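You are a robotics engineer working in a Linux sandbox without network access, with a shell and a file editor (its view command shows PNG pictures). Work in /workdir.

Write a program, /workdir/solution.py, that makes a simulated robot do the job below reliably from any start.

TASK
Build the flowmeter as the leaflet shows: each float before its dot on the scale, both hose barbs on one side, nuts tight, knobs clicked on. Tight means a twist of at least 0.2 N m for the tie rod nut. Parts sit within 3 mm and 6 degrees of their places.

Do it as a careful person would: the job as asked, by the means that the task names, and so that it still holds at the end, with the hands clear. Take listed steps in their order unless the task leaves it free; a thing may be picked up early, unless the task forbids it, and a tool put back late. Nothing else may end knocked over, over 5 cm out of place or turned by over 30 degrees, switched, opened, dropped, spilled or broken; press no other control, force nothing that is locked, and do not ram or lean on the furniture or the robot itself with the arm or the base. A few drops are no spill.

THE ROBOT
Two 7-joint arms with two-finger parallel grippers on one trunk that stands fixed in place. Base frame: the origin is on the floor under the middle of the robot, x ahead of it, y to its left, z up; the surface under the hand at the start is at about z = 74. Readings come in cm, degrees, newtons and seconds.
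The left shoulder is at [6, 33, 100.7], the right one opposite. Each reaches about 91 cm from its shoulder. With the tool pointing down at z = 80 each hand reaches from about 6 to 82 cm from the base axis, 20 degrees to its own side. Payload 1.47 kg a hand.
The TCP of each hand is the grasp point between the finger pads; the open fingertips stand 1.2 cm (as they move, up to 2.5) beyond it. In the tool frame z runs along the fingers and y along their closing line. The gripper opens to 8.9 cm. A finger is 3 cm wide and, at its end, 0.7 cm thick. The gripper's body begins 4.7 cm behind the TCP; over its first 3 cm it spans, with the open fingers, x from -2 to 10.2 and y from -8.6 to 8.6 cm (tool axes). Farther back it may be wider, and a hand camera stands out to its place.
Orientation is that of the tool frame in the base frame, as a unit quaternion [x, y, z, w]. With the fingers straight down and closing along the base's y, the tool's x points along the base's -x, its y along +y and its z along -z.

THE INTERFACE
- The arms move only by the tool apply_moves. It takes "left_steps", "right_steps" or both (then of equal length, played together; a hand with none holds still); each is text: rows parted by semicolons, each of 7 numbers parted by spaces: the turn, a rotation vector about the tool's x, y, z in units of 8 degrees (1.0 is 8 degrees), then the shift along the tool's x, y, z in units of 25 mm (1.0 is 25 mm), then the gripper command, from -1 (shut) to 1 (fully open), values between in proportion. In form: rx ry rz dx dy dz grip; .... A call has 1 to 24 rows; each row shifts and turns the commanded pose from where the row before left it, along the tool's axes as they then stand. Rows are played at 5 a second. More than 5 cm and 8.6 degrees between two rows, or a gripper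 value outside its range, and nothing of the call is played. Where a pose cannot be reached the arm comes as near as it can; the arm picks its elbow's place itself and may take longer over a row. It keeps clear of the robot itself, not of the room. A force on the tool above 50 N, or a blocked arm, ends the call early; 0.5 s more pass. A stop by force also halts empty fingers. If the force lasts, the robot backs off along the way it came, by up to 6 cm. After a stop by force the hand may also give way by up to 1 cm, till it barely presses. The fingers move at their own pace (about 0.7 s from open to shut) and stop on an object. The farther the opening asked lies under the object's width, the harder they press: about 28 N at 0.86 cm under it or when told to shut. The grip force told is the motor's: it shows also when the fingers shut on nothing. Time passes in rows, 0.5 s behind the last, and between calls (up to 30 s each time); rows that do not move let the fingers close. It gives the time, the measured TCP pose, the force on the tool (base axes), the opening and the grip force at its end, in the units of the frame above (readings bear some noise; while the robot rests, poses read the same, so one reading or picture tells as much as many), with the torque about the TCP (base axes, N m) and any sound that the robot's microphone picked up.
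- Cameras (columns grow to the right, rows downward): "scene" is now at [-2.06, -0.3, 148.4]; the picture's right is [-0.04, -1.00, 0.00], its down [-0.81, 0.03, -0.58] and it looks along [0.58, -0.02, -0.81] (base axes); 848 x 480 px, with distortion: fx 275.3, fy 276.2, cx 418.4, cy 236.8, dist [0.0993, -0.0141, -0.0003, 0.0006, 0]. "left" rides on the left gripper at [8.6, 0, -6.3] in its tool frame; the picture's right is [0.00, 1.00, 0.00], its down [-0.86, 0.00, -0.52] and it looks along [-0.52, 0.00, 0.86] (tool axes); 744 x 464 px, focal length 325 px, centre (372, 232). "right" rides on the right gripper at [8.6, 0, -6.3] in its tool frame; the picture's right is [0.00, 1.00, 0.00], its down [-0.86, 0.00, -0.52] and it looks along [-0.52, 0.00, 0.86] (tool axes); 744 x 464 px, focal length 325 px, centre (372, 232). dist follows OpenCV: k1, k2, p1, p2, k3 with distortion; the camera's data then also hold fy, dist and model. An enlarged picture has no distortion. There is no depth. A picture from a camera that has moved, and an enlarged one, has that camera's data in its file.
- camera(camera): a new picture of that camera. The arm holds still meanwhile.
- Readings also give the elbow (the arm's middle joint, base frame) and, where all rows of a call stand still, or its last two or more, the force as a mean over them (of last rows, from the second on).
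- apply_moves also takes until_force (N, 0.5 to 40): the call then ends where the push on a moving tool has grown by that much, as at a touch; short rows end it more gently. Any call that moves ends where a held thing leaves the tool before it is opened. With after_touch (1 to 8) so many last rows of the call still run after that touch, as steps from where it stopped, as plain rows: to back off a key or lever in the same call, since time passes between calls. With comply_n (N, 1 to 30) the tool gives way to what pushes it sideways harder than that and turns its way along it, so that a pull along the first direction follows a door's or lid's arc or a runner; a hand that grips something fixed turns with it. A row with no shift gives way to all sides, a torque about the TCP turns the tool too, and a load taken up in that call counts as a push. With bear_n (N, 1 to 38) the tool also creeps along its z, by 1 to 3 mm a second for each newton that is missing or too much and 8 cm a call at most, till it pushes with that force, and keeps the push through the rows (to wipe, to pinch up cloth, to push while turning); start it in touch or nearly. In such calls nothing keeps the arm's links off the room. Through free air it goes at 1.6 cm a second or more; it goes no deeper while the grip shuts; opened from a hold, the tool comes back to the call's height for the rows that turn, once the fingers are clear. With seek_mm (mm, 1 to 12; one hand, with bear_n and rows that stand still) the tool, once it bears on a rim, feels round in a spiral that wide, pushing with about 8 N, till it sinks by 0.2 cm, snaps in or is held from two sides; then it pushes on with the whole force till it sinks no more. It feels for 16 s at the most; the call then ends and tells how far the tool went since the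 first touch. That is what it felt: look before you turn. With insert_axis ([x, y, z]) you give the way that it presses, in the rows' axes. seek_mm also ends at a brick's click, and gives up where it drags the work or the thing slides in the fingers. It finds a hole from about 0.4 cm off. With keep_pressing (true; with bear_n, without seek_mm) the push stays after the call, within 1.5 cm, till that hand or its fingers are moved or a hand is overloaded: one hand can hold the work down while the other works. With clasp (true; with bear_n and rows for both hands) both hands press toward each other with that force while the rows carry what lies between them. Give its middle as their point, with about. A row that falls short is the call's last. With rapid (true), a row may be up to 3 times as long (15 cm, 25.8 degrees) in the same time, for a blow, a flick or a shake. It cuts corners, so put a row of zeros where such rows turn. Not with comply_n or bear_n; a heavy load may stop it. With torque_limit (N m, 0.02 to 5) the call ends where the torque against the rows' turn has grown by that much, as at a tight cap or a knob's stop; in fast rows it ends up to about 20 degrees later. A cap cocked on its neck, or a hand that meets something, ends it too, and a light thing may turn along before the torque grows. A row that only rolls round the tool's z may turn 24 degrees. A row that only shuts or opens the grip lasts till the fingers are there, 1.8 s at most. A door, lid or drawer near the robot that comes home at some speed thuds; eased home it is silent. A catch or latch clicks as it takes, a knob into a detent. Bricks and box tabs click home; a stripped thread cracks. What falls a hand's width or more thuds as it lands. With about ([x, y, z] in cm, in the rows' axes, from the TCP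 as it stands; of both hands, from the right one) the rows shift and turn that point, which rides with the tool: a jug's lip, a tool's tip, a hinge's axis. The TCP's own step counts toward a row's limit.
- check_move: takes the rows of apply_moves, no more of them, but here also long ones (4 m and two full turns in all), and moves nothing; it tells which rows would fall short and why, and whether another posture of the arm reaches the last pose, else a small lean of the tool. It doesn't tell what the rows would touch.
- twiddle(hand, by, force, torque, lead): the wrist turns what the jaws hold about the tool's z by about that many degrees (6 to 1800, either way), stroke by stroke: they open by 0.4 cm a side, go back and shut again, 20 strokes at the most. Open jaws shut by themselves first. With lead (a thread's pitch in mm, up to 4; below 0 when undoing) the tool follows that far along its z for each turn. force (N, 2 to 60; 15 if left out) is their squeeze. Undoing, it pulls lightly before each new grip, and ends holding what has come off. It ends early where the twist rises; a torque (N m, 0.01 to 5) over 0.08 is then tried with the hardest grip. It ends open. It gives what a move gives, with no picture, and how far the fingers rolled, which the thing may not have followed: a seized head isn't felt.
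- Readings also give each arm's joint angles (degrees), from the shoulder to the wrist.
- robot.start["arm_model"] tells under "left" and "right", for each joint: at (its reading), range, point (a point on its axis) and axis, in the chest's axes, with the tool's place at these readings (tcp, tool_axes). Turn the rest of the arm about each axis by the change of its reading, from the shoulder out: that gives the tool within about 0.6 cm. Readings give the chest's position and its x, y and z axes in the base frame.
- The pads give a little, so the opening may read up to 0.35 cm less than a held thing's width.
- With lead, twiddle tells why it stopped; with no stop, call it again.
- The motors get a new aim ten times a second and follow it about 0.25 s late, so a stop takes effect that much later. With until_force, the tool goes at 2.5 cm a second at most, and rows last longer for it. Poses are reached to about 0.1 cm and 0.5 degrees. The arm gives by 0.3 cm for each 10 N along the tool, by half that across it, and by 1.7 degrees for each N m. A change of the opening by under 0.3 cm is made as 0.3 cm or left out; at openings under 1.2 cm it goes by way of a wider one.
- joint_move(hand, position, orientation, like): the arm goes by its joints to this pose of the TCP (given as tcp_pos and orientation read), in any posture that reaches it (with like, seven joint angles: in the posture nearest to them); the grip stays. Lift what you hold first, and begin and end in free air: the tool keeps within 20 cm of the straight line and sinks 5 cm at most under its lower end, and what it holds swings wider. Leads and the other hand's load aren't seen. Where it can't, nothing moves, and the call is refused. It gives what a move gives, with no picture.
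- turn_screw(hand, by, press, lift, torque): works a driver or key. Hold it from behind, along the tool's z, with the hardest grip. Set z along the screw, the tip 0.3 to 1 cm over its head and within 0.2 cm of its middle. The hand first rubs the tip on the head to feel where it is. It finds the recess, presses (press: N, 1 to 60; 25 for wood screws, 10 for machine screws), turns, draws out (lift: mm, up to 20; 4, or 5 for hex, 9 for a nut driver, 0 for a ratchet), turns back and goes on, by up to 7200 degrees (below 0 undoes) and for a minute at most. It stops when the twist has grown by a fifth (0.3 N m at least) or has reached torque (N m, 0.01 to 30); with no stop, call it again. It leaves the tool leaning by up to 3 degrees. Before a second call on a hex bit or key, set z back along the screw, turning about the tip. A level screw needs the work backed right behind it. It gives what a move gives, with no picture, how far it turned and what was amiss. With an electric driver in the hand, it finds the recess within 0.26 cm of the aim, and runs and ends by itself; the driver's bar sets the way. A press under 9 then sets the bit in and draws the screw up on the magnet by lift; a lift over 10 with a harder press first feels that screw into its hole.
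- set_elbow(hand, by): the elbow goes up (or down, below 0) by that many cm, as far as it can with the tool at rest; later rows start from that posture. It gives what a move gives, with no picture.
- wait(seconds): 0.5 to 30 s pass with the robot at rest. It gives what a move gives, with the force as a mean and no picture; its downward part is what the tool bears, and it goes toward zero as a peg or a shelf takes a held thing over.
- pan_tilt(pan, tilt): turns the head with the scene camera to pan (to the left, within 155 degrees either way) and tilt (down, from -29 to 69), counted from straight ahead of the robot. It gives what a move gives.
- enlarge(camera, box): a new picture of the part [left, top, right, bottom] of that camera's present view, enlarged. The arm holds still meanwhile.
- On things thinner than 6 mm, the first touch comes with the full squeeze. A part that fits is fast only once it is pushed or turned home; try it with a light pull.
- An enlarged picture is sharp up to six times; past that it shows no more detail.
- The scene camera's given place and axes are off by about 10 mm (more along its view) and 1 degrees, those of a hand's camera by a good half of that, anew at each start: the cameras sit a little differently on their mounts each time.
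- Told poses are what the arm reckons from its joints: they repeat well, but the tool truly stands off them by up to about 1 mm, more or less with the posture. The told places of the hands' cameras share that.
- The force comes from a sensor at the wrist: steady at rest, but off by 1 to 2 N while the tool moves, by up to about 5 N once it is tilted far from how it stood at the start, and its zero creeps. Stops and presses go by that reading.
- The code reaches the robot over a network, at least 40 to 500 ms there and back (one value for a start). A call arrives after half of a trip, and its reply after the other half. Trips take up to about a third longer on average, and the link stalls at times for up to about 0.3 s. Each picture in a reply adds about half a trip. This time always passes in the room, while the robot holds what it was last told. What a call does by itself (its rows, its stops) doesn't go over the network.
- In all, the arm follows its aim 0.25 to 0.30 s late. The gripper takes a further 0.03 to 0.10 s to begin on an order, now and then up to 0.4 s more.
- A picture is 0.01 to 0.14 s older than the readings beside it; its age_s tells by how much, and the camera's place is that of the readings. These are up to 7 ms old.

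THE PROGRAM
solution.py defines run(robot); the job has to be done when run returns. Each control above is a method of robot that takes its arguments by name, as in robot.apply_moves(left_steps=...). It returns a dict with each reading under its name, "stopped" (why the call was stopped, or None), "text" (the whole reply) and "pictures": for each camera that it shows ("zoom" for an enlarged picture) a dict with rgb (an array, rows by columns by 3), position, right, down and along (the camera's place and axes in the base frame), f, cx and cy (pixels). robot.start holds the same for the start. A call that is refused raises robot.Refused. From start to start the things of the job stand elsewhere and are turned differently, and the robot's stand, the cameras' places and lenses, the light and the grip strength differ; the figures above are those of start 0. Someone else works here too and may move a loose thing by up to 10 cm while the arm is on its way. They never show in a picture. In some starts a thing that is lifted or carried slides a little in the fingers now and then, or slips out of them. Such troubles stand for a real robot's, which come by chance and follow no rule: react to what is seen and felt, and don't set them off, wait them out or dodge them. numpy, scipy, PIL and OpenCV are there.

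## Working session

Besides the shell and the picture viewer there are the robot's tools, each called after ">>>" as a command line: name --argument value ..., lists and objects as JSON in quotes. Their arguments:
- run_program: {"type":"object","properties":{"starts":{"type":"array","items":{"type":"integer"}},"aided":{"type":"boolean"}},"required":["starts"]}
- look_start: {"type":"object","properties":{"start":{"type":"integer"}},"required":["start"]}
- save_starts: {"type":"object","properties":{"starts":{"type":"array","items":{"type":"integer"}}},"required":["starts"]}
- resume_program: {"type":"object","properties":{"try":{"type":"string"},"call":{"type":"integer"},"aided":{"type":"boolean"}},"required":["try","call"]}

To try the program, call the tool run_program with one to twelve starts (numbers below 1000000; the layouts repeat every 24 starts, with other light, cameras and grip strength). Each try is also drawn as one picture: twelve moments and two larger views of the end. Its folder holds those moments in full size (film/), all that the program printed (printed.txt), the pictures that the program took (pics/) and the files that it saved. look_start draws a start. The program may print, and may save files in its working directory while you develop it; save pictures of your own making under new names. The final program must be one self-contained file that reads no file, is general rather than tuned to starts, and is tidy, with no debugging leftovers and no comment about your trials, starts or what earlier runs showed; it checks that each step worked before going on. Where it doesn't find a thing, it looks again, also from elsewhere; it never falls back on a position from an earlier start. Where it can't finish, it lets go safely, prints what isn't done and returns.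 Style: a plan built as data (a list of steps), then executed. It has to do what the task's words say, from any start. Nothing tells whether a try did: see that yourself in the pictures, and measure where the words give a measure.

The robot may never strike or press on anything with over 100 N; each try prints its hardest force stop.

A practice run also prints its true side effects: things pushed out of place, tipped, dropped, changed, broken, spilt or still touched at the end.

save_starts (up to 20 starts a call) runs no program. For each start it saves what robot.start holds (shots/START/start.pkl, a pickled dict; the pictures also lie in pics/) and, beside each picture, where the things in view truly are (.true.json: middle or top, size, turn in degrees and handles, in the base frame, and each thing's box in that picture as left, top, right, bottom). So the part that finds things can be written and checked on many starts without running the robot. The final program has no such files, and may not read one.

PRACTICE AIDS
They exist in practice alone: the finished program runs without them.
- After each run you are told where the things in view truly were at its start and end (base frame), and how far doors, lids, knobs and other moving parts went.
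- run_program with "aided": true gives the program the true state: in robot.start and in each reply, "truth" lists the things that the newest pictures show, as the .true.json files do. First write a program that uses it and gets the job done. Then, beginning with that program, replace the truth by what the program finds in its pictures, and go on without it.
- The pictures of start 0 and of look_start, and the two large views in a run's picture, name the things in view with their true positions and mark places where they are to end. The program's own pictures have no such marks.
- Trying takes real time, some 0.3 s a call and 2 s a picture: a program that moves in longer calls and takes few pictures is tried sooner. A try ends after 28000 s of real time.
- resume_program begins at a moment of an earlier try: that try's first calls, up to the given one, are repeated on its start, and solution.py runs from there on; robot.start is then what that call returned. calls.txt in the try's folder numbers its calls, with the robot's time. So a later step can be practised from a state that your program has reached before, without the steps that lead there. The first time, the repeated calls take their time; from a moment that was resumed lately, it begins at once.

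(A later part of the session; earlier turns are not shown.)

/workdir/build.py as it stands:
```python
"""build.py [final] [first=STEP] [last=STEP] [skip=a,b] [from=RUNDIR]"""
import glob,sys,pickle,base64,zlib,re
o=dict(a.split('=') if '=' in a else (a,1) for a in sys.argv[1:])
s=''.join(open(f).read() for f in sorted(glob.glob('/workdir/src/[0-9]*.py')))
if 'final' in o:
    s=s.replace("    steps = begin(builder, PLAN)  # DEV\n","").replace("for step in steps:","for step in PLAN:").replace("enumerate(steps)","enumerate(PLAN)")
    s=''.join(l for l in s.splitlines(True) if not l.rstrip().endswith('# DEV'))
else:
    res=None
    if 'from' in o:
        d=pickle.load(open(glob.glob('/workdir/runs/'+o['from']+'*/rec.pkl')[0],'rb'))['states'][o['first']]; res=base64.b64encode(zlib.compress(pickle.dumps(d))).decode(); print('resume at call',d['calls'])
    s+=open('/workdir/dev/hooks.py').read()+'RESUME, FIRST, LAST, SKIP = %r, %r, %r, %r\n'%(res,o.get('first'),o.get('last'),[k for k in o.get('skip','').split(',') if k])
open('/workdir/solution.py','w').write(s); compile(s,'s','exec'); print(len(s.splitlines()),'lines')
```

```bash
cd /workdir; ls; ls src dev runs; wc -l src/* dev/hooks.py build.py
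```

```text
build.py
dev
mont.py
old
pics
runs
shots
solution.py
src
start0
tmp
dev:
an2.py
arm.py
col.py
common.py
e1.py
e2.py
e3.py
e4.py
e5.py
e6.py
e7.py
fake.py
fing.py
fing2.py
fing3.py
fing4.py
geo1.py
geo2.py
geo3.py
geo4.py
geo5.py
geo6.py
geo7.py
geo8.py
hooks.py
k1.py
leaf.py
leaf2.py
lib.py
mkbench.py
t1.py
t2.py
t3.py
tri.py

runs:
003_start0
004_start1
004_start10
004_start15
004_start16
004_start17
004_start18
004_start2
004_start21
004_start23
004_start3
004_start4
004_start7
005_start0
006_start0
007_start3
008_start3
009_start3
010_start3
011_start3

src:
01_geometry.py
02_parts.py
03_fitting.py
04_finding.py
05_kinematics.py
06_planning.py
07_arm.py
08_cell.py
09_skills.py
10_plan.py
  265 src/01_geometry.py
  168 src/02_parts.py
  250 src/03_fitting.py
  222 src/04_finding.py
   66 src/05_kinematics.py
  251 src/06_planning.py
  158 src/07_arm.py
  134 src/08_cell.py
  250 src/09_skills.py
   48 src/10_plan.py
   59 dev/hooks.py
   13 build.py
 1884 total
```

```bash
cd /workdir; cat src/00* src/01* src/02* 2>/dev/null
```

```text
"""Builds the flowmeter of the leaflet. Lengths are in cm, angles in degrees, forces in N."""
import copy
from dataclasses import dataclass
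from functools import cached_property, lru_cache

import cv2
import numpy as np
from scipy.spatial import ConvexHull, cKDTree
from scipy.spatial.transform import Rotation


class Setback(Exception):
    """Something did not go as meant. The step may be tried again."""


# ---------------------------------------------------------------- frames and solids

X, Y, Z = np.eye(3)


def unit(v):
    v = np.asarray(v, float)
    return v / np.maximum(np.linalg.norm(v, axis=-1, keepdims=True), 1e-12)


def wrap(angle):
    return (angle + 180.0) % 360.0 - 180.0


def grid(*axes):
    """All combinations of the given values, one in each row."""
    return np.stack(np.meshgrid(*axes, indexing="ij"), -1).reshape(-1, len(axes)).astype(float)


def spaced(low, high, step):
    return np.linspace(low, high, int(np.ceil(abs(high - low) / step)) + 1)


def frame(position=(0, 0, 0), rotation=None):
    pose = np.eye(4)
    pose[:3, 3] = position
    if rotation is not None:
        pose[:3, :3] = rotation
    return pose


def shift(x=0.0, y=0.0, z=0.0):
    return frame((x, y, z))


def turn(axis, angle=1.0):
    """The turn by the rotation vector axis * angle."""
    return frame(rotation=cv2.Rodrigues(np.radians(np.asarray(axis, float) * angle))[0])


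def nudge(twist):
    """A motion from its three shifts and three turns."""
    return shift(*twist[:3]) @ turn(twist[3:])


def nudges(twists):
    motions = np.tile(np.eye(4), (len(twists), 1, 1))
    motions[:, :3, :3] = Rotation.from_rotvec(twists[:, 3:], degrees=True).as_matrix()
    motions[:, :3, 3] = twists[:, :3]
    return motions


def flat(x, y, z, heading=0.0):
    return shift(x, y, z) @ turn(Z, heading)


def inverse(pose):
    return np.linalg.inv(pose)


def carry(pose, points):
    """The points as moved by one pose, or by each of many."""
    offset = pose[:3, 3] if pose.ndim == 2 else pose[:, None, :3, 3]
    return np.asarray(points, float) @ np.swapaxes(pose[..., :3, :3], -1, -2) + offset


def heading_of(vector):
    return float(np.degrees(np.arctan2(vector[1], vector[0])))


def angle_between(a, b):
    return np.degrees(np.arccos(np.clip(unit(a) @ unit(b), -1, 1)))


def rotation_vector(pose):
    return Rotation.from_matrix(pose[..., :3, :3]).as_rotvec(degrees=True)


def apart(a, b):
    """The distance and the angle between two poses."""
    return np.linalg.norm(a[:3, 3] - b[:3, 3]), np.linalg.norm(rotation_vector(inverse(a) @ b))


def between(a, b, share):
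    return frame(a[:3, 3] + share * (b[:3, 3] - a[:3, 3]), (a @ turn(rotation_vector(inverse(a) @ b), share))[:3, :3])


def segment(a, b, step):
    """Points along a straight edge, with their directions."""
    a, b = np.asarray(a, float), np.asarray(b, float)
    count = max(2, int(np.linalg.norm(b - a) / step + 0.37))
    along = (np.arange(count)[:, None] + 0.5) / count
    return a + along * (b - a), np.tile(unit(b - a), (count, 1))


def circle(radius, height, step):
    count = max(12, int(2 * np.pi * radius / step + 0.37))
    angle = np.arange(count) * 2 * np.pi / count
    cos, sin = np.cos(angle), np.sin(angle)
    return (np.column_stack([radius * cos, radius * sin, np.full(count, height)]),
            np.column_stack([-sin, cos, np.zeros(count)]))


class Box:
    """A solid. Unless it is edged its edges are not looked for; if it is clear it hides nothing."""

    def __init__(self, xs, ys, zs, pose=np.eye(4), edged=True, clear=False):
        self.low, self.high = np.sort([xs, ys, zs], axis=1).T.astype(float)
        self.pose, self.edged, self.clear = pose, edged, clear

    def distance(self, points):
        out = np.maximum(self.low - points, points - self.high)
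        return np.linalg.norm(np.maximum(out, 0), axis=-1) + np.minimum(out.max(-1), 0)

    def edges(self, eye, step):
        corners = grid(*zip(self.low, self.high))
        return [segment(corners[a], corners[a | bit], step) for a in range(8) for bit in (1, 2, 4) if not a & bit]

    def surface(self, step):
        points = grid(*(spaced(low, high, step) for low, high in zip(self.low, self.high)))
        return points[self.distance(points) > -1e-6]


class Lathe:
    """A solid turned about z. Its profile lists (radius, height) anticlockwise."""

    def __init__(self, profile, pose=np.eye(4), edged=True, clear=False):
        self.profile = np.array(profile, float)
        self.pose, self.edged, self.clear = pose, edged, clear
        self.sides = [(a, b) for a, b in zip(self.profile, np.roll(self.profile, -1, 0)) if a[0] or b[0]]
        radius, height = self.profile.T
        self.low = np.array([-radius.max(), -radius.max(), height.min()])
        self.high = np.array([radius.max(), radius.max(), height.max()])

    def distance(self, points):
        radius, height = np.hypot(points[..., 0], points[..., 1]), points[..., 2]
        nearest, inside = np.full(radius.shape, np.inf), np.zeros(radius.shape, bool)
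        for a, b in self.sides:
            (dr, dh), r, h = b - a, radius - a[0], height - a[1]
            along = np.clip((r * dr + h * dh) / (dr * dr + dh * dh), 0, 1)
            nearest = np.minimum(nearest, (r - along * dr) ** 2 + (h - along * dh) ** 2)
            if dh:
                inside ^= ((a[1] > height) != (b[1] > height)) & (r < h * dr / dh)
        return np.sqrt(nearest) * np.where(inside, -1, 1)

    def edges(self, eye, step):
        found = [circle(radius, height, step) for radius, height in self.profile if radius]
        bearing, away = np.arctan2(eye[1], eye[0]), np.hypot(eye[0], eye[1])
        for a, b in self.sides:
            dr, dh = b - a
            if dh > 0 and abs(cos := (a[0] + dr / dh * (eye[2] - a[1])) / (away + 1e-9)) < 1:
                for angle in (bearing - np.arccos(cos), bearing + np.arccos(cos)):
                    out = np.array([np.cos(angle), np.sin(angle), 0])
                    found.append(segment(a[0] * out + a[1] * Z, b[0] * out + b[1] * Z, step))
        return found

    def surface(self, step):
        return np.vstack([circle(*(a + share * (b - a)), step)[0] for a, b in self.sides
                          for share in spaced(0, 1, step / np.linalg.norm(b - a))[1:]])


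def cylinder(radius, bottom, top, pose=np.eye(4), **options):
    return Lathe([(0, bottom), (radius, bottom), (radius, top), (0, top)], pose, **options)


class Ring:
    """A round edge on a surface."""

    def __init__(self, radius, pose):
        self.radius, self.pose = radius, pose

    def edges(self, eye, step):
        return [circle(self.radius, 0.0, step)]


class Line:
    """Straight edges on a surface, from point to point."""

    def __init__(self, *points, pose=np.eye(4)):
        self.points, self.pose = points, pose

    def edges(self, eye, step):
        return [segment(a, b, step) for a, b in zip(self.points, self.points[1:])]


def oblong(xs, ys, pose):
    return Line(*[(xs[i], ys[j], 0) for i, j in ((0, 0), (1, 0), (1, 1), (0, 1), (0, 0))], pose=pose)


class Shape:
    """Solids, and marks on them that show as further edges."""

    def __init__(self, solids, marks=()):
        self.solids, self.marks = list(solids), list(marks)
        self.opaque = [solid for solid in self.solids if not solid.clear]
        self.corners = np.vstack([carry(s.pose, grid(*zip(s.low, s.high))) for s in self.solids])
        self.low, self.high = self.corners.min(0), self.corners.max(0)
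        self.middle, self.radius = (self.low + self.high) / 2, np.linalg.norm(self.high - self.low) / 2

    def joined(self, others):
        """This shape together with others, given as (shape, pose in this one's frame)."""
        def moved(piece, pose):
            piece = copy.copy(piece)
            piece.pose = pose @ piece.pose
            return piece

        return Shape(self.solids + [moved(solid, pose) for shape, pose in others for solid in shape.solids],
                     self.marks + [moved(mark, pose) for shape, pose in others for mark in shape.marks])

    @cached_property
    def hulls(self):
        """For each solid, points that span it."""
        return [carry(s.pose, s.surface(30.0 if isinstance(s, Box) else 0.6)) for s in self.solids]

    @cached_property
    def cloud(self):
        """Points all over the surface."""
        return np.vstack([carry(s.pose, s.surface(max(0.6, self.radius / 25))) for s in self.solids])

    def distance(self, points, solids=None):
        return np.min([s.distance((points - s.pose[:3, 3]) @ s.pose[:3, :3]) for s in solids or self.solids], axis=0)

    def edges(self, eye, step):
        """Points on all edges and outlines as seen from eye, their directions, and which lie on marks."""
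        points, directions, marked = [], [], []
        for piece in [solid for solid in self.solids if solid.edged] + self.marks:
            for p, d in piece.edges(carry(inverse(piece.pose), eye), step):
                points.append(carry(piece.pose, p))
                directions.append(d @ piece.pose[:3, :3].T)
                marked.append(np.full(len(p), piece in self.marks))
        return np.vstack(points), np.vstack(directions), np.concatenate(marked)

    def hides(self, points, eye, first=0.03):
        """Whether the shape stands between each point and the eye."""
        hidden = np.zeros(len(points), bool)
        rays, length = unit(eye - points), np.linalg.norm(eye - points, axis=1)
        nearest = np.einsum("ij,ij->i", self.middle - points, rays)
        miss = np.linalg.norm(points + np.maximum(nearest, 0)[:, None] * rays - self.middle, axis=1)
        gone, end = np.maximum(first, nearest - self.radius), np.minimum(length, nearest + self.radius)
        live = np.flatnonzero(miss < self.radius)
        for count in range(40):
            if not len(live) or not self.opaque:
                break
            gap = self.distance(points[live] + gone[live, None] * rays[live], self.opaque)
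            hidden[live] = gap < -0.003
            gone[live] += np.maximum(gap, 0.02 + 0.015 * count)
            live = live[~hidden[live] & (gone[live] < end[live])]
        return hidden


# ---------------------------------------------------------------- the things of the job, and the gripper

TABLE = 74.0
TAN, GREY, DARK, WHITE, GREEN, BLUE, RED, GOLD = (1 << k for k in range(8))
NEUTRAL = GREY | DARK | WHITE
COLUMNS, RODS, SLOT = (-3.8, 0.0, 3.8), (-8.0, 8.0), 2.7
FLOOR, DECK, SHOULDER, ROD_TOP = 2.2, 3.6, 13.3, 16.5


@dataclass(eq=False)
class Kind:
    """A sort of thing. Its frame lies at the middle of its bottom; x points to a barb, y to the back."""
    name: str
    shape: Shape
    colour: int = 0           # of a small round part
    patches: tuple = ()       # (points, colours) by which a large thing is searched
    tell: tuple = ()          # (points, colours) that tell which way round it stands
    headings: tuple = (0,)    # turns about z that leave its outline much the same
    holds: tuple = ()         # (kind, pose) of what stands in it at first
    width: float = 0.0        # between the fingers
    squeeze: float = 0.0      # the opening asked for when it is held
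    opening: float = 0.0      # the opening with which it is approached
    release: float = 0.0      # the opening that lets it go
    zone: tuple = (0.0, 0.0)  # the heights between which it is held
    offsets: tuple = (0.0,)   # the places along x where it may be held
    round: bool = True
    rise: float = 1.5         # how far it goes straight up from where it was


@dataclass(eq=False)
class Thing:
    kind: Kind
    pose: np.ndarray
    on: "Thing" = None    # what it stands in or on, if not the table
    seat: "Seat" = None   # where it has been built in
    lost: bool = False    # it is no longer where it was last seen

    @property
    def middle(self):
        return carry(self.pose, self.kind.shape.middle)


@dataclass(eq=False)
class Seat:
    """A place for a part. Heights count from the table."""
    kind: Kind
    place: tuple         # where the part ends up, in the base's frame
    mouth: float         # the height at which it meets what takes it
    level: float         # the fingers stay above this height...
    rim: float = np.inf  # ...within this distance of the part's axis
    into: Kind = None    # the part that takes it, if not the base
    drop: float = 0.0    # how far above its end it is let go
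    lean: float = 40.0   # how far the hand may lean
    firm: bool = True    # whether it is lowered until it bears on something
    slack: float = 0.25  # how much higher than that it may come to rest


def around(half_length, half_width, sides=slice(None)):
    """Points on the table in front of a footprint, at its ends and behind it."""
    along, across = spaced(-half_length, half_length, 2.5), spaced(-half_width, half_width, 2.5)
    rows = [grid(along, [-half_width - 1.2], [0]), grid([-half_length - 1.5, half_length + 1.5], across, [0]),
            grid(along, [half_width + 1.2], [0])]
    return np.vstack(rows[sides])


def turned(name, profile, colour, **options):
    return Kind(name, Shape([Lathe(profile)]), colour, **options)


def plate(name, clear):
    return Kind(name, Shape([Box((-5.5, 5.5), (-0.2, 0.2), (0, 10.6), clear=clear)]), width=0.4, opening=2.0,
                release=1.3, zone=(9.2, 10.6), offsets=(-1.9, 1.9), round=False, rise=2.6)


ALONG_X = turn(Y, 90)
BASE = Kind("base", Shape(
    [Box((-10.48, 10.48), (-4.97, 4.97), (0, 1.15)), Box((-9.5, 9.5), (-3.4, 3.4), (1.15, DECK))]
    + [Lathe([(0, DECK), (0.89, DECK), (0.89, SHOULDER), (0.4, SHOULDER), (0.4, 16.25), (0.3, ROD_TOP), (0, ROD_TOP)],
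             shift(x)) for x in RODS]
    + [cylinder(0.4, 9.5, 11.5, shift(z=2.4) @ ALONG_X, edged=False, clear=True)],
    [Ring(radius, shift(x, 0, DECK - depth)) for x in COLUMNS for radius, depth in ((1.56, 0), (1.41, 0.16))]
    + [oblong((-5.6, 5.6), (y - 0.385, y + 0.385), shift(z=DECK)) for y in (-SLOT, SLOT)]),
    patches=((grid(spaced(-9, 9, 3), (-2.6, 0, 2.6), [DECK]), NEUTRAL),
             (grid(spaced(-9.7, 9.7, 4), (-4.3, 4.3), [1.15]), GREY | DARK),
             (grid(RODS, [0], (6, 9, 12)), DARK), (around(10.5, 5.5), TAN)),
    tell=(grid((10.2, 10.6, 11.0), [0], (2.4, 2.55)), GOLD), headings=(0, 180))
BLOCK = Kind("valve block", Shape(
    [Box((-9.48, 9.48), (-1.59, 1.59), (0, 2.4))]
    + [Lathe([(0, 2.4), (0.8, 2.4), (0.8, 2.82), (0.295, 2.82), (0.295, 3.68), (0.19, 3.8), (0, 3.8)], shift(x))
       for x in COLUMNS]
    + [cylinder(0.4, 9.5, 11.5, shift(z=1.2) @ ALONG_X, edged=False, clear=True)],
    [Ring(0.445, shift(x, 0, 2.4)) for x in RODS]),
    patches=((grid(spaced(-8.7, 8.7, 2), (-1, 1), [2.4]), NEUTRAL | GOLD), (grid(COLUMNS, (-0.5, 0.5), [2.8]), GOLD),
             (around(10, 2.2), TAN)),
    tell=(grid((10.2, 10.6, 11.0), [0], (1.2, 1.35)), GOLD), headings=(0, 180),
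    width=3.2, opening=4.4, release=4.0, zone=(0.4, 2.4), offsets=(0.0, -2.0, 2.0), round=False)
DOTS = grid(COLUMNS, [-0.2], [9.55])
SCALE, GUARD = plate("scale plate", False), plate("tube guard", True)
TUBE = Kind("flow tube", Shape(
    [cylinder(0.99, 0, 8.9), cylinder(1.0, 8.9, 10.5, edged=False, clear=True)],
    [Ring(1.0, shift(z=height)) for height in (2.0, 2.52, 10.0, 10.39)]),
    width=2.0, opening=4.0, release=2.8, zone=(8.0, 10.5), rise=3.2)
CUP = turned("seal cup", [(0.4, 0), (1.385, 0), (1.385, 2.3), (1.18, 2.3), (1.035, 2.16), (1.035, 0.4), (0.4, 0.4)],
             GREEN, width=2.8, squeeze=2.3, opening=4.2, release=3.3, zone=(0.2, 2.3))
FLOATS = {colour: turned(f"{name} float", [(0, 0), (0.36, 0), (0.6, 0.42), (0.6, 2.1), (0.5, 2.2), (0, 2.2)], colour,
                         width=1.2, opening=2.8, release=2.0, zone=(0.45, 2.1))
          for name, colour in (("blue", BLUE), ("red", RED), ("gold", GOLD))}
STOP = turned("float stop", [(0, 0), (0.52, 0), (0.66, 0.12), (0.66, 0.7), (1, 0.7), (1, 1.6), (0.8, 1.8), (0, 1.8)],
              WHITE, width=2.0, opening=3.6, release=2.8, zone=(0.7, 1.6))
NUT = turned("nut", [(0.46, 0), (0.85, 0), (0.85, 0.36), (1.3, 0.36), (1.3, 1.4), (0.49, 1.4), (0.46, 1.32)],
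             GOLD, width=2.55, opening=4.1, release=3.4, zone=(0.36, 1.4))
KNOB = turned("knob", [(0.4, 0), (1, 0), (1, 1.6), (0.88, 1.75), (0, 1.75), (0, 1.1), (0.4, 1.1)],
              DARK, width=2.0, opening=3.6, release=2.8, zone=(0.2, 1.6))
SMALL = [CUP, *FLOATS.values(), STOP, NUT, KNOB]

PEGS = [shift(x, 6.5, 1.5) for x in (-6.5, 0, 6.5)]
RACK = Kind("rack", Shape(
    [Box((-9.5, 9.5), (-9.5, 9.5), (0, 1.5))] + [cylinder(0.65, 0, 2.4, peg, edged=False, clear=True) for peg in PEGS],
    [Ring(0.63, shift(x, y, 1.5)) for x in (-6.5, 0, 6.5) for y in (-7.0, -0.5)]),
    patches=((grid(spaced(-8.5, 8.5, 3), spaced(-8.5, 8.5, 3), [1.5]), GREY | DARK), (around(9.5, 9.5), TAN)),
    headings=(0, 90, 180, 270), holds=tuple((TUBE, peg) for peg in PEGS))
STAND = Kind("stand", Shape(
    [Box((-6, 6), (-4, 4), (0, 0.6))]
    + [Box((-6, 6), (side * inner, side * outer), (0.6, 2.4)) for side in (-1, 1)
       for inner, outer in ((1.6, 2.54), (3.08, 4))]),
    patches=((grid(spaced(-5, 5, 2.5), (-3.5, -1.5, 0.5), [2]), GREY | DARK),
             (grid((-4.8, -2, 2, 4.8), [2.6], (7.5, 9, 10.5)), WHITE | GREY), (around(6, 4), TAN)),
    tell=(np.vstack([DOTS + (x, 2.8, 0.6) for x in (-0.3, 0, 0.3)]), BLUE | RED | GOLD),
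    holds=((GUARD, shift(0, -2.8, 0.6)), (SCALE, shift(0, 2.8, 0.6))))
BOARD = turn(X, 60)
LEAFLET = Kind("leaflet", Shape(
    [Box((-21.2, 21.2), (0, 30.4), (-0.3, 0), BOARD), Box((-21.2, 21.2), (15, 19.5), (0, 25), edged=False, clear=True),
     Box((-21.2, 21.2), (7, 15), (0, 11), edged=False, clear=True)],
    [oblong((5.6, 19.5), (1.3, 7.85), BOARD)]),
    patches=((carry(BOARD, grid((-20.4, -10, 0, 10, 20.4), (0.6, 9, 18.5, 27.5), [0])), WHITE),
             (carry(BOARD, grid(spaced(6.5, 18.5, 3), (2, 7), [0])), GREY | DARK),
             (grid(spaced(-20, 20, 4), [-1.5], [0]), TAN), (grid((-23.5, 23.5), (1, 4, 7), [0]), TAN)))
LARGE = [LEAFLET, RACK, BASE, STAND, BLOCK]

FULL_OPENING = 8.87
BODY = Shape([Box((-2.7, 2.7), (-5.2, 5.2), (-9, -4.7)), Box((-3.7, 3.7), (-5.3, 5.3), (-18, -9)),
              cylinder(4.6, -30, -18), Box((-5.5, -3), (-1.7, 1.7), (-12, -8.3)),
              Box((3, 8.5), (-1, 1), (-12.3, -8)), Box((7.5, 11.1), (-1.4, 1.4), (-9.8, -6.3))])
FINGERS_DOWN = turn(Y, 180)
MOUNT = frame((8.6, 0, -6.3), np.column_stack([Y, unit((-0.856, 0, -0.517)), unit((-0.517, 0, 0.856))]))


def fingertip(opening):
    """How far the fingertips stand beyond the TCP."""
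    return np.sqrt(5.41 ** 2 - (opening / 2 - 0.92) ** 2) - 2.89


@lru_cache(maxsize=64)
def fingers(opening):
    """The fingers and their links, marked where the hand's own camera sees sharp edges."""
    tip, half, solids, marks = fingertip(opening), opening / 2, [], []
    for side in (-1, 1):
        at = shift(0, side * half, tip)
        solids += [Box((-x, x), (side * inner, side * outer), heights, at, edged=False) for x, inner, outer, heights in (
            (1.57, 0, 0.7, (-4.1, 0)), (0.85, 0.7, 1.35, (-4.1, -0.9)), (1.35, 0.2, 2.4, (-5.3, -3.9)),
            (1.35, 0.2, min(5.2 - 0.05 * opening, 8.6 - half), (-8.5 - tip, -5.1)))]
        marks += [Line(*[(x, side * y, z) for x, y, z in line], pose=at) for line in (
            ((1.574, 0.7, -0.5), (1.574, 0.7, -3.6)), ((1.454, 0.25, -0.143), (1.454, 0.6, -0.143)),
            ((1.457, 0, -0.7), (1.457, 0, -3.4)), ((-1.457, 0, -0.7), (-1.457, 0, -3.4)),
            ((1, 0, -0.17), (-1, 0, -0.17)))]
    return Shape(solids, marks)
```

```bash
cd /workdir; cat src/03* src/04*
```

```text
# ---------------------------------------------------------------- pictures, and shapes fitted to them

class Picture:
    """The pixels of a picture and the maps made from them. white is the table's tint in that camera, if known."""

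    def __init__(self, data, white=None):
        self.rgb = np.ascontiguousarray(data["rgb"], dtype=np.uint8)
        self.f, self.centre = float(data["f"]), np.array([data["cx"], data["cy"]], float)
        self.size = np.array(self.rgb.shape[1::-1])
        self.tone = cv2.GaussianBlur(np.log(self.rgb.astype(np.float32) + 20), (0, 0), 0.8)
        red, green, blue = cv2.split(np.log(cv2.GaussianBlur(self.rgb.astype(np.float32), (0, 0), 0.8) + 8))
        self.tint = cv2.merge([red - green, green - blue, (red + green + blue) / 3])
        self.table = self.table_tint(white)
        self.maps = {}

    def table_tint(self, known):
        """The table's redness, yellowness and brightness. It is the warmest of the common pale colours."""
        tints = cv2.blur(self.tint, (5, 5))[::4, ::4].reshape(-1, 3)
        if known is None:
            bright = tints[tints[:, 2] > 4.2]
            options = grid(spaced(-0.06, 0.3, 0.01), spaced(0, 0.34, 0.01))
            shares = np.array([(np.abs(bright[:, :2] - option) < 0.02).all(1).mean() for option in options])
            best = options[np.argmax(np.minimum(shares, 0.05) ** 2 * np.exp(6 * options.sum(1)))]
            known = np.median(bright[(np.abs(bright[:, :2] - best) < 0.04).all(1)], axis=0)
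        alike = (np.abs(tints - known) < (0.05, 0.06, 0.6)).all(1)
        return np.median(tints[alike], axis=0) if alike.mean() > 0.12 else known

    @cached_property
    def colours(self):
        """The colour of each pixel, as one of the flags TAN to GOLD."""
        redder, yellower, brighter = cv2.split(self.tint - self.table.astype(np.float32))
        rules = ((GREEN, (redder < -0.28) & (yellower > -0.2)), (BLUE, yellower < -0.45), (RED, redder > 0.55),
                 (GOLD, yellower > 0.25), (DARK, brighter < -0.85),
                 (TAN, (np.abs(redder) < 0.06) & (np.abs(yellower - 0.02) < 0.1) & (brighter < 0.3)),
                 (WHITE, brighter > 0.22))
        return np.select([rule for _, rule in rules], [colour for colour, _ in rules], GREY).astype(np.uint8)

    def edge_maps(self, slack):
        """For eight directions: how well an edge within slack pixels runs that way."""
        if slack not in self.maps:
            dx, dy = (cv2.Sobel(self.tone, cv2.CV_32F, *order, scale=1 / 8) for order in ((1, 0), (0, 1)))
            xx, yy, xy = (cv2.GaussianBlur((a * b).sum(2), (0, 0), 1.0) for a, b in ((dx, dx), (dy, dy), (dx, dy)))
            disc = cv2.getStructuringElement(cv2.MORPH_ELLIPSE, (2 * slack + 1,) * 2)
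            maps = []
            for angle in np.arange(8) * np.pi / 4:
                energy = np.maximum((xx - yy) * np.cos(angle) + 2 * xy * np.sin(angle) - 0.5 * (xx + yy), 0)
                strength = cv2.dilate(energy / (energy + 0.03 ** 2), disc)
                maps.append(cv2.GaussianBlur(strength, (0, 0), 0.6 * slack + 0.3))
            self.maps[slack] = (maps - 0.5 * np.mean(maps, axis=0)).astype(np.float16)
        return self.maps[slack]


class Camera:
    """A pinhole camera: its pose, focal length, centre and size."""

    def __init__(self, pose, f, centre, size):
        self.pose, self.f, self.centre, self.size = pose, f, centre, size
        self.eye = pose[:3, 3]

    def depth(self, points):
        return (points - self.eye) @ self.pose[:3, 2]

    def project(self, points):
        seen = (points - self.eye) @ self.pose[:3, :3]
        return self.centre + self.f * seen[..., :2] / np.maximum(seen[..., 2:], 0.5)

    def at_height(self, pixels, height):
        across = (np.asarray(pixels, float) - self.centre) / self.f
        rays = np.concatenate([across, np.ones_like(across[..., :1])], -1) @ self.pose[:3, :3].T
        return self.eye + rays * (height - self.eye[2]) / np.minimum(rays[..., 2:], -1e-3)

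    def inside(self, pixels, margin=0.0):
        return np.all((pixels >= margin) & (pixels <= self.size - 1 - margin), axis=-1)

    def scale(self, point):
        """Pixels to the cm at that point."""
        return self.f / np.maximum(self.depth(point), 1.0)

    def silhouette(self, placed, margin=0):
        """The pixels that these (shape, pose) pairs cover."""
        mask = np.zeros(self.size[::-1], np.uint8)
        for shape, pose in placed:
            for hull in shape.hulls:
                points = carry(pose, hull)
                if self.depth(points).min() > 0.6:
                    cv2.fillConvexPoly(mask, cv2.convexHull(np.round(self.project(points)).astype(np.int32)), 1)
        return cv2.dilate(mask, np.ones((2 * margin + 1,) * 2, np.uint8)) > 0

    def lookup(self, image, points):
        """The image's value at each point, zero outside it."""
        pixels = np.round(self.project(points)).astype(int)
        inside = self.inside(pixels) & (self.depth(points) > 1)
        return image[pixels[..., 1] * inside, pixels[..., 0] * inside] * inside


class View(Camera):
    """A picture, where its camera stood, and the (shape, pose) pairs that may be in the way."""

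    def __init__(self, picture, pose, screens=()):
        super().__init__(pose, picture.f, picture.centre, picture.size)
        self.picture, self.screens = picture, list(screens)

    def behind(self, screens):
        return View(self.picture, self.pose, self.screens + list(screens))

    @cached_property
    def colours(self):
        """The picture's colours, zero where a screen is."""
        return self.picture.colours * ~self.silhouette(self.screens, 4)

    def screened(self, points):
        hidden = np.zeros(len(points), bool)
        for shape, pose in self.screens:
            back, live = inverse(pose), np.flatnonzero(~hidden)
            hidden[live] = shape.hides(carry(back, points[live]), carry(back, self.eye))
        return hidden

    def outline(self, shape, pose, spacing=5.0, margin=2.0):
        """The edge points that should show (in the shape's frame), their pixels and the edges' normals."""
        eye = carry(inverse(pose), self.eye)
        step = max(spacing / self.scale(carry(pose, shape.middle)), shape.radius / 100)
        points, directions, marked = shape.edges(eye, step)
        placed = carry(pose, points)
        pixels = self.project(placed)
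        along = self.project(placed + 0.01 * directions @ pose[:3, :3].T) - pixels
        keep = np.flatnonzero(self.inside(pixels, margin) & (self.depth(placed) > 2)
                              & (np.linalg.norm(along, axis=1) > 0.002 * self.scale(placed)))
        keep = keep[~shape.hides(points[keep], eye, np.where(marked[keep], 0.45, 0.03))]
        keep = keep[~self.screened(placed[keep])]
        return points[keep], pixels[keep], unit(along[keep, ::-1] * (1, -1))

    def nearest_edges(self, pixels, normals, reach):
        """How far along each normal the likeliest edge lies, and how clear it is (0 to 1)."""
        if not len(pixels):
            return np.zeros(0), np.zeros(0)
        offsets = np.arange(-np.ceil(reach) - 2, np.ceil(reach) + 2.1, 0.5)
        beside = normals[:, None, None, ::-1] * (1, -1) * np.arange(-2, 3)[:, None]
        places = pixels[:, None, None] + normals[:, None, None] * offsets[:, None, None] + beside
        profile = cv2.remap(self.picture.tone, places.reshape(len(pixels), -1, 2).astype(np.float32), None,
                            cv2.INTER_LINEAR, borderMode=cv2.BORDER_REPLICATE).reshape(len(pixels), -1, 5, 3).mean(2)
        slope = np.linalg.norm(profile[:, 2:] - profile[:, :-2], axis=2)
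        before, here, after, offsets = slope[:, :-2], slope[:, 1:-1], slope[:, 2:], offsets[2:-2]
        clear = np.where((here >= before) & (here > after), np.clip((here - 0.012) / (here + 0.04), 0, 1), 0)
        best = np.argmax(clear * np.sqrt(here) * np.exp(-2 * (offsets / reach) ** 2), axis=1)
        pick = np.arange(len(pixels)), best
        bend = np.minimum(before[pick] - 2 * here[pick] + after[pick], -1e-9)
        return offsets[best] + np.clip(0.25 * (before[pick] - after[pick]) / bend, -0.5, 0.5), clear[pick]

    def support(self, shape, pose):
        """How many points of the shape's edges the picture shows in place, and how many were tested."""
        _, pixels, normals = self.outline(shape, pose)
        slack = 0.6 + 0.04 * self.scale(carry(pose, shape.middle))
        offset, clear = self.nearest_edges(pixels, normals, 2 * slack)
        return (np.minimum(2.5 * clear, 1) * np.exp(-0.5 * (offset / slack) ** 4)).sum(), len(pixels)


def align(scene, spread, reaches, start=None):
    """Fits numbers to pictures. scene(numbers) lists (view, shape, pose); spread is their doubt about zero."""
    spread = np.asarray(spread, float)
    numbers = np.zeros(len(spread)) if start is None else np.array(start, float)
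    for reach in reaches:
        matches = []
        for view, shape, pose in scene(numbers):
            points, pixels, normals = view.outline(shape, pose)
            offset, clear = view.nearest_edges(pixels, normals, reach)
            matches.append((points, normals, (pixels * normals).sum(1) + offset, clear))

        def misfit(numbers):
            return np.concatenate([(view.project(carry(pose, points)) * normals).sum(1) - found for
                                   (view, _, pose), (points, normals, found, _) in zip(scene(numbers), matches)])

        error, clear = misfit(numbers), np.concatenate([match[3] for match in matches])
        slopes = np.column_stack([(misfit(numbers + 1e-3 * step) - error) / 1e-3 for step in np.eye(len(spread))])
        change = np.zeros(len(spread))
        for width in np.linspace(0.6, 0.25, 6) * reach:
            weighted = slopes.T * clear / (1 + ((error + slopes @ change) / width) ** 2) ** 2 / 4
            change = -np.linalg.solve(weighted @ slopes + np.diag(spread ** -2),
                                      weighted @ error + numbers / spread ** 2)
        numbers += change
    return numbers


def edge_scores(view, shape, pose, motions, slack):
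    """How well the shape's edges meet the picture's after each of many small motions in its frame."""
    points, _, normals = view.outline(shape, pose, spacing=max(4, 1.5 * slack), margin=-20)
    if len(points) < 8:
        return np.zeros(len(motions))
    thin = len(points) // 250 + 1
    way = np.round(np.arctan2(normals[::thin, 1], normals[::thin, 0]) * 8 / np.pi).astype(int) % 8
    maps, scores = view.picture.edge_maps(slack), []
    for some in np.array_split(pose @ motions, len(motions) // 2000 + 1):
        moved = np.round(view.project(carry(some, points[::thin]))).astype(int)
        inside = view.inside(moved)
        scores.append((maps[way, moved[..., 1] * inside, moved[..., 0] * inside] * inside).sum(1, dtype=float))
    return np.concatenate(scores) * thin


@dataclass
class Fit:
    pose: np.ndarray
    support: float  # the share of the tested edge points that were found in place
    tested: int


def judge(views, shape, pose):
    found, tested = np.sum([view.support(shape, pose) for view in views], axis=0)
    return Fit(pose, found / (tested + 3), int(tested))


def fit(views, shape, guess, doubt, play=(0,) * 6, pivot=None, tries=3):
    """The pose near the guess that the views show.

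    doubt and play hold three shifts and three turns in the pivot's frame: the first are searched through, the second
    only adjusted at the end.
    """
    doubt, spread = np.asarray(doubt, float), np.maximum(doubt, play)
    free = np.flatnonzero(spread)
    inner = shift(*shape.middle) if pivot is None else inverse(guess) @ pivot
    lever = np.radians(0.7 * np.linalg.norm(shape.corners - inner[:3, 3], axis=1).max())
    pixels = max(view.scale(carry(guess, shape.middle)) for view in views) * np.repeat([1, lever], 3)
    slack = next(s for s in (2, 3, 4, 6, 9, 13, 20, 30, 50, 200) if np.prod(doubt * pixels // (1.5 * s) * 2 + 1) < 9000)
    twists = grid(*(np.linspace(-d, d, 2 * n + 1) * (n > 0) for d, n in
                    zip(doubt, (doubt * pixels // (1.5 * slack)).astype(int))))
    scores = sum(edge_scores(view, shape, guess, inner @ nudges(twists) @ inverse(inner), slack) for view in views)
    scores *= 1 - 0.1 * ((twists[:, free] / spread[free]) ** 2).mean(1)
    reaches = [reach for reach in (22, 14, 9, 6, 4) if reach <= 2 * slack] + [3, 2.5, 2]

    def posed(numbers):
        return guess @ inner @ nudge(np.bincount(free, numbers, 6)) @ inverse(inner)

    fits, enough = [], 0.8 * scores.max()
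    while not fits or len(fits) < tries and scores.max() > max(enough, 0):
        start = twists[np.argmax(scores)]
        scores[(np.abs(twists - start) * pixels).max(1) < 3.2 * slack] = -1
        numbers = align(lambda n: [(view, shape, posed(n)) for view in views], spread[free], reaches, start[free])
        fits.append(judge(views, shape, posed(numbers)))
    return max(fits, key=lambda found: found.support)


def calibrate(shots):
    """Where a hand's camera sits in the tool frame, from (picture, opening) pairs that show the fingers."""
    picture, opening = shots[0]
    rough = fit([View(picture, MOUNT)], fingers(opening), np.eye(4), (1.2, 1.2, 1.5, 0, 0, 0), pivot=MOUNT)
    start = np.append((inverse(rough.pose @ MOUNT) @ MOUNT)[:3, 3], np.zeros(3))
    numbers = align(lambda n: [(View(picture, MOUNT @ nudge(n)), fingers(opening), np.eye(4))
                               for picture, opening in shots], (0.7, 0.7, 1, 1, 1, 1), (9, 6, 4, 3, 3, 2, 2), start)
    mount = MOUNT @ nudge(numbers)
    return mount, judge([View(shots[-1][0], mount)], fingers(shots[-1][1]), np.eye(4)).support


# ---------------------------------------------------------------- finding things

CELL = 0.75
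GROUND_SHAPE = (220, 320)
GROUND = grid(CELL * np.arange(GROUND_SHAPE[0]) - 35, CELL * np.arange(GROUND_SHAPE[1]) - 120, [TABLE])
FLAT_DOUBT = np.array([1.0, 1.0, 0, 0, 0, 3.0])


def placed(things):
    return [(thing.kind.shape, thing.pose) for thing in things]


def likely_poses(views, kind, cells, count):
    """Poses on the given cells of the ground at which the colours best suit a large thing."""
    headings = np.arange(0, 360 / len(kind.headings), 6)
    scores = np.ones((len(headings), len(cells)))
    for points, colours in kind.patches:
        heights, layer = np.unique(points[:, 2], return_inverse=True)
        seen = np.array([[view.lookup(view.colours, GROUND + height * Z) for height in heights] for view in views])
        shares = ((((seen & colours) > 0).sum(0) + 0.12) / ((seen > 0).sum(0) + 0.3)).astype(np.float32)
        for score, heading in zip(scores, headings):
            steps = np.round(carry(turn(Z, heading), points) / CELL).astype(int)
            offsets = layer * len(GROUND) + steps[:, 0] * GROUND_SHAPE[1] + steps[:, 1]
            score *= np.take(shares, cells + offsets[:, None], mode="clip").mean(0)
    poses = []
    for _ in range(count):
        way, cell = np.unravel_index(np.argmax(scores), scores.shape)
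        poses.append(flat(*GROUND[cells[cell]], headings[way]))
        near = np.linalg.norm(GROUND[cells] - GROUND[cells[cell]], axis=1) < 2.5
        scores[np.ix_(np.abs(wrap(headings - headings[way])) < 20, near)] = 0
    return poses


def colour_match(views, kind, pose):
    """How well the colours around a pose suit a large thing, from 0 to 1."""
    match = 1.0
    for points, colours in kind.patches:
        seen = np.array([view.lookup(view.colours, carry(pose, points)) for view in views])
        match *= (((seen & colours) > 0).sum() + 0.4) / ((seen > 0).sum() + 1)
    return match


def showing(views, kind, pose):
    """In how many of the views, in shares, a thing shows the colour that tells which way round it stands."""
    points, colours = kind.tell
    return sum(((view.lookup(view.picture.colours, carry(pose, points)) & colours) > 0).mean() for view in views)


def blobs(view):
    """The small round parts that stand out from the table, each as (thing standing upright, pixels of its hull)."""
    found, colours = [], view.colours.copy()
    disc = cv2.getStructuringElement(cv2.MORPH_ELLIPSE, (3, 3))
    grain = int(max(1, 0.12 * view.scale(view.at_height(view.size / 2, TABLE))))
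    for colour in (GREEN, BLUE, RED, GOLD, NEUTRAL):
        mask = cv2.morphologyEx(((colours & colour) > 0).astype(np.uint8), cv2.MORPH_OPEN, disc, iterations=grain)
        for contour in cv2.findContours(mask, cv2.RETR_EXTERNAL, cv2.CHAIN_APPROX_SIMPLE)[0]:
            hull = cv2.convexHull(contour)
            moments = cv2.moments(hull)
            if moments["m00"] < 10:
                continue
            pixel = np.array([moments["m10"], moments["m01"]]) / moments["m00"]
            inner = colours[cv2.fillConvexPoly(np.zeros_like(mask), hull, 1) > 0]
            hue = colour if colour != NEUTRAL else WHITE if (inner == WHITE).mean() > 0.15 else DARK
            things = [Thing(kind, frame(view.at_height(pixel, TABLE + kind.shape.middle[2]) - kind.shape.middle))
                      for kind in SMALL if kind.colour == hue]
            area = moments["m00"] + cv2.arcLength(hull, True) / 2
            misfits = [np.log(area / cv2.contourArea(cv2.convexHull(view.project(
                carry(thing.pose, thing.kind.shape.hulls[0])).astype(np.float32)))) for thing in things]
            best = int(np.argmin(np.abs(misfits)))
            thing, scale = things[best], view.scale(things[best].middle)
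            if not -0.9 < misfits[best] < 0.9 or scale < 3.5:
                continue
            rim = np.vstack([segment(a, b, 2)[0] for a, b in zip(hull[:, 0], np.roll(hull[:, 0], 1, 0))])
            ring = view.at_height(rim + unit(rim - pixel) * (2 + 0.6 * scale), TABLE)
            if (view.lookup(view.colours, ring) == TAN).mean() > 0.55:
                found.append((thing, hull))
                blank = pixel + (hull[:, 0] - pixel) * 1.2 + unit(hull[:, 0] - pixel) * 2
                cv2.fillConvexPoly(colours, np.round(blank).astype(np.int32), 0)
    return found


def resting(kind, stance, x, y, heading=0.0):
    """The pose of a round part that stands (0), lies (90) or stands on its head (180) with its middle over x, y."""
    height = kind.shape.high[0] if stance == 90 else kind.shape.middle[2]
    return flat(x, y, TABLE + height, heading) @ turn(Y, stance) @ frame(-kind.shape.middle)


def stance_of(pose):
    return 90 * round(angle_between(pose[:3, 2], Z) / 90)


def examine(view, thing, hull):
    """Which part a blob in a close view is, and how it rests. Gives (kind, fit), or None."""
    blob = cv2.fillConvexPoly(np.zeros(view.size[::-1], np.uint8), hull, 1) > 0
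    pixel, results = view.project(thing.middle), []

    def overlap(kind, pose):
        covered = view.silhouette([(kind.shape, pose)])
        return (covered & blob).sum() / (covered | blob).sum()

    for kind in (kind for kind in SMALL if kind.colour == thing.kind.colour):
        for stance, odds in ((0, 0.03), (180, 0.0), (90, -0.03)):
            spot = view.at_height(pixel, carry(resting(kind, stance, 0, 0), kind.shape.middle)[2])[:2]
            guesses = [resting(kind, stance, *spot, heading) for heading in range(0, 360 if stance == 90 else 1, 20)]
            guess = max(guesses, key=lambda pose: overlap(kind, pose))
            if overlap(kind, guess) < 0.35:
                continue
            pivot = frame(carry(guess, kind.shape.middle))
            for flip in (0, 180) if stance == 90 else (0,):
                start = pivot @ turn(Z, flip) @ inverse(pivot) @ guess
                found = fit([view], kind.shape, start, (0.4, 0.4, 0, 0, 0, 16 * (stance == 90)),
                            (0, 0, 0.08, 0, 0, 0), pivot, tries=2)
                results.append((found.support + 0.4 * overlap(kind, found.pose) + odds, kind, found))
    _, kind, found = max(results, key=lambda result: result[0], default=(0, None, None))
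    return (kind, found) if found and found.support > 0.4 else None


class Bench:
    """What is known of the table and of the things on it."""

    def __init__(self):
        self.things = []
        self.bare = np.zeros(len(GROUND), bool)
        self.rim = np.array([[0, 0, 1e3]])

    def one(self, kind):
        return next((thing for thing in self.things if thing.kind is kind), None)

    def loose(self, kind):
        return [thing for thing in self.things if thing.kind is kind and not thing.seat
                and not any(other.lost for other in (thing, thing.on) if other)]

    def riders(self, thing):
        return [other for other in self.things if other.on is thing]

    def whole(self, thing):
        """The shape of a thing together with all that stands on it."""
        return thing.kind.shape.joined([(rider.kind.shape, inverse(thing.pose) @ rider.pose)
                                        for rider in self.riders(thing)])

    def move(self, thing, pose):
        for rider in self.riders(thing):
            rider.pose = pose @ inverse(thing.pose) @ rider.pose
        thing.pose, thing.lost = pose, False

    def inland(self, points):
        """How far inside the table's rim each point lies."""
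        return -(points[..., :2] @ self.rim[:, :2].T + self.rim[:, 2]).max(-1)

    def cloud(self, without=()):
        return np.vstack([np.zeros((0, 3))] + [carry(thing.pose, thing.kind.shape.cloud)
                                               for thing in self.things if thing not in without])

    def update(self, views):
        """Takes in wide views of the table as it is now."""
        for view in views:
            self.bare |= (view.lookup(view.colours, GROUND) == TAN) & (view.scale(GROUND) > 3.5)
        solid = cv2.morphologyEx(self.bare.reshape(GROUND_SHAPE).astype(np.uint8), cv2.MORPH_OPEN, np.ones((4, 4)))
        _, labels, stats, _ = cv2.connectedComponentsWithStats(solid)
        if len(stats) < 2:
            return
        self.rim = ConvexHull(GROUND[labels.ravel() == 1 + np.argmax(stats[1:, cv2.CC_STAT_AREA]), :2]).equations
        for kind in LARGE:
            self.locate(kind, views)
        for view in views:
            self.note_small(view)

    def locate(self, kind, views):
        """Confirms a large thing where it was, or else searches for it."""
        known = self.one(kind)
        if known and known.seat:
            return
        others = [thing for thing in self.things if not thing.kind.colour and not thing.lost
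                  and known not in (thing, thing.on or thing)]
        views = [view.behind(placed(others)) for view in views]
        shape = self.whole(known) if known else kind.shape.joined([(held.shape, pose) for held, pose in kind.holds])
        if known and not known.lost:
            found = fit(views, shape, known.pose, FLAT_DOUBT / 2, tries=1)
            if found.support > 0.5 and found.tested > 150:
                self.move(known, found.pose)
            if found.support > 0.4 or found.tested < 150:
                return
            known.lost = True
        fits = []
        for guess in likely_poses(views, kind, np.flatnonzero(self.inland(GROUND) > -3), 3):
            rough = fit(views, shape, guess, 1.5 * FLAT_DOUBT, tries=2)
            fits += [fit(views, shape, rough.pose @ turn(Z, heading), FLAT_DOUBT / 2, tries=1)
                     for heading in kind.headings[1:] if not kind.tell] + [rough]
            if max(found.support for found in fits) > 0.7:
                break
        found = max(fits, key=lambda found: found.support * min(1, found.tested / 150))
        lead = showing(views, kind, found.pose) - showing(views, kind, found.pose @ turn(Z, 180)) if kind.tell else 1
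        print("   locate", kind.name, ' '.join('%.2f/%d/%.2f' % (f.support, f.tested, colour_match(views, kind, f.pose)) for f in fits), round(lead, 2))  # DEV
        if found.support < 0.5 or found.tested < 150 or abs(lead) < 0.45:
            return
        pose = found.pose @ turn(Z, 180 * (lead < 0))
        if known:
            self.move(known, pose)
        else:
            thing = Thing(kind, pose)
            self.things += [thing] + [Thing(held, pose @ place, thing) for held, place in kind.holds]

    def note_small(self, view):
        """Forgets the small parts whose places the view shows bare, and notes those that it shows. Gives its blobs."""
        view = view.behind(placed(thing for thing in self.things if not thing.kind.colour and not thing.lost))
        found = [(thing, hull) for thing, hull in blobs(view) if self.inland(thing.middle) > 0.5]
        for thing in [thing for thing in self.things if thing.kind.colour and not thing.on]:
            core = thing.middle + grid((-0.3, 0, 0.3), (-0.3, 0, 0.3), [0])
            if (view.lookup(view.colours, core) == TAN).all() and view.scale(thing.middle) > 3.5:
                self.things.remove(thing)
        noted = []
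        for thing, hull in found:
            same = [other for other in self.things if other.kind.colour and not other.on
                    and np.linalg.norm(other.middle - thing.middle) < 1.6]
            if not (same and same[0].kind.colour == thing.kind.colour
                    and np.linalg.norm(same[0].middle - thing.middle) < 0.6):
                self.things = [other for other in self.things if other not in same] + [thing]
                same = [thing]
            noted.append((same[0], hull))
        return noted
```

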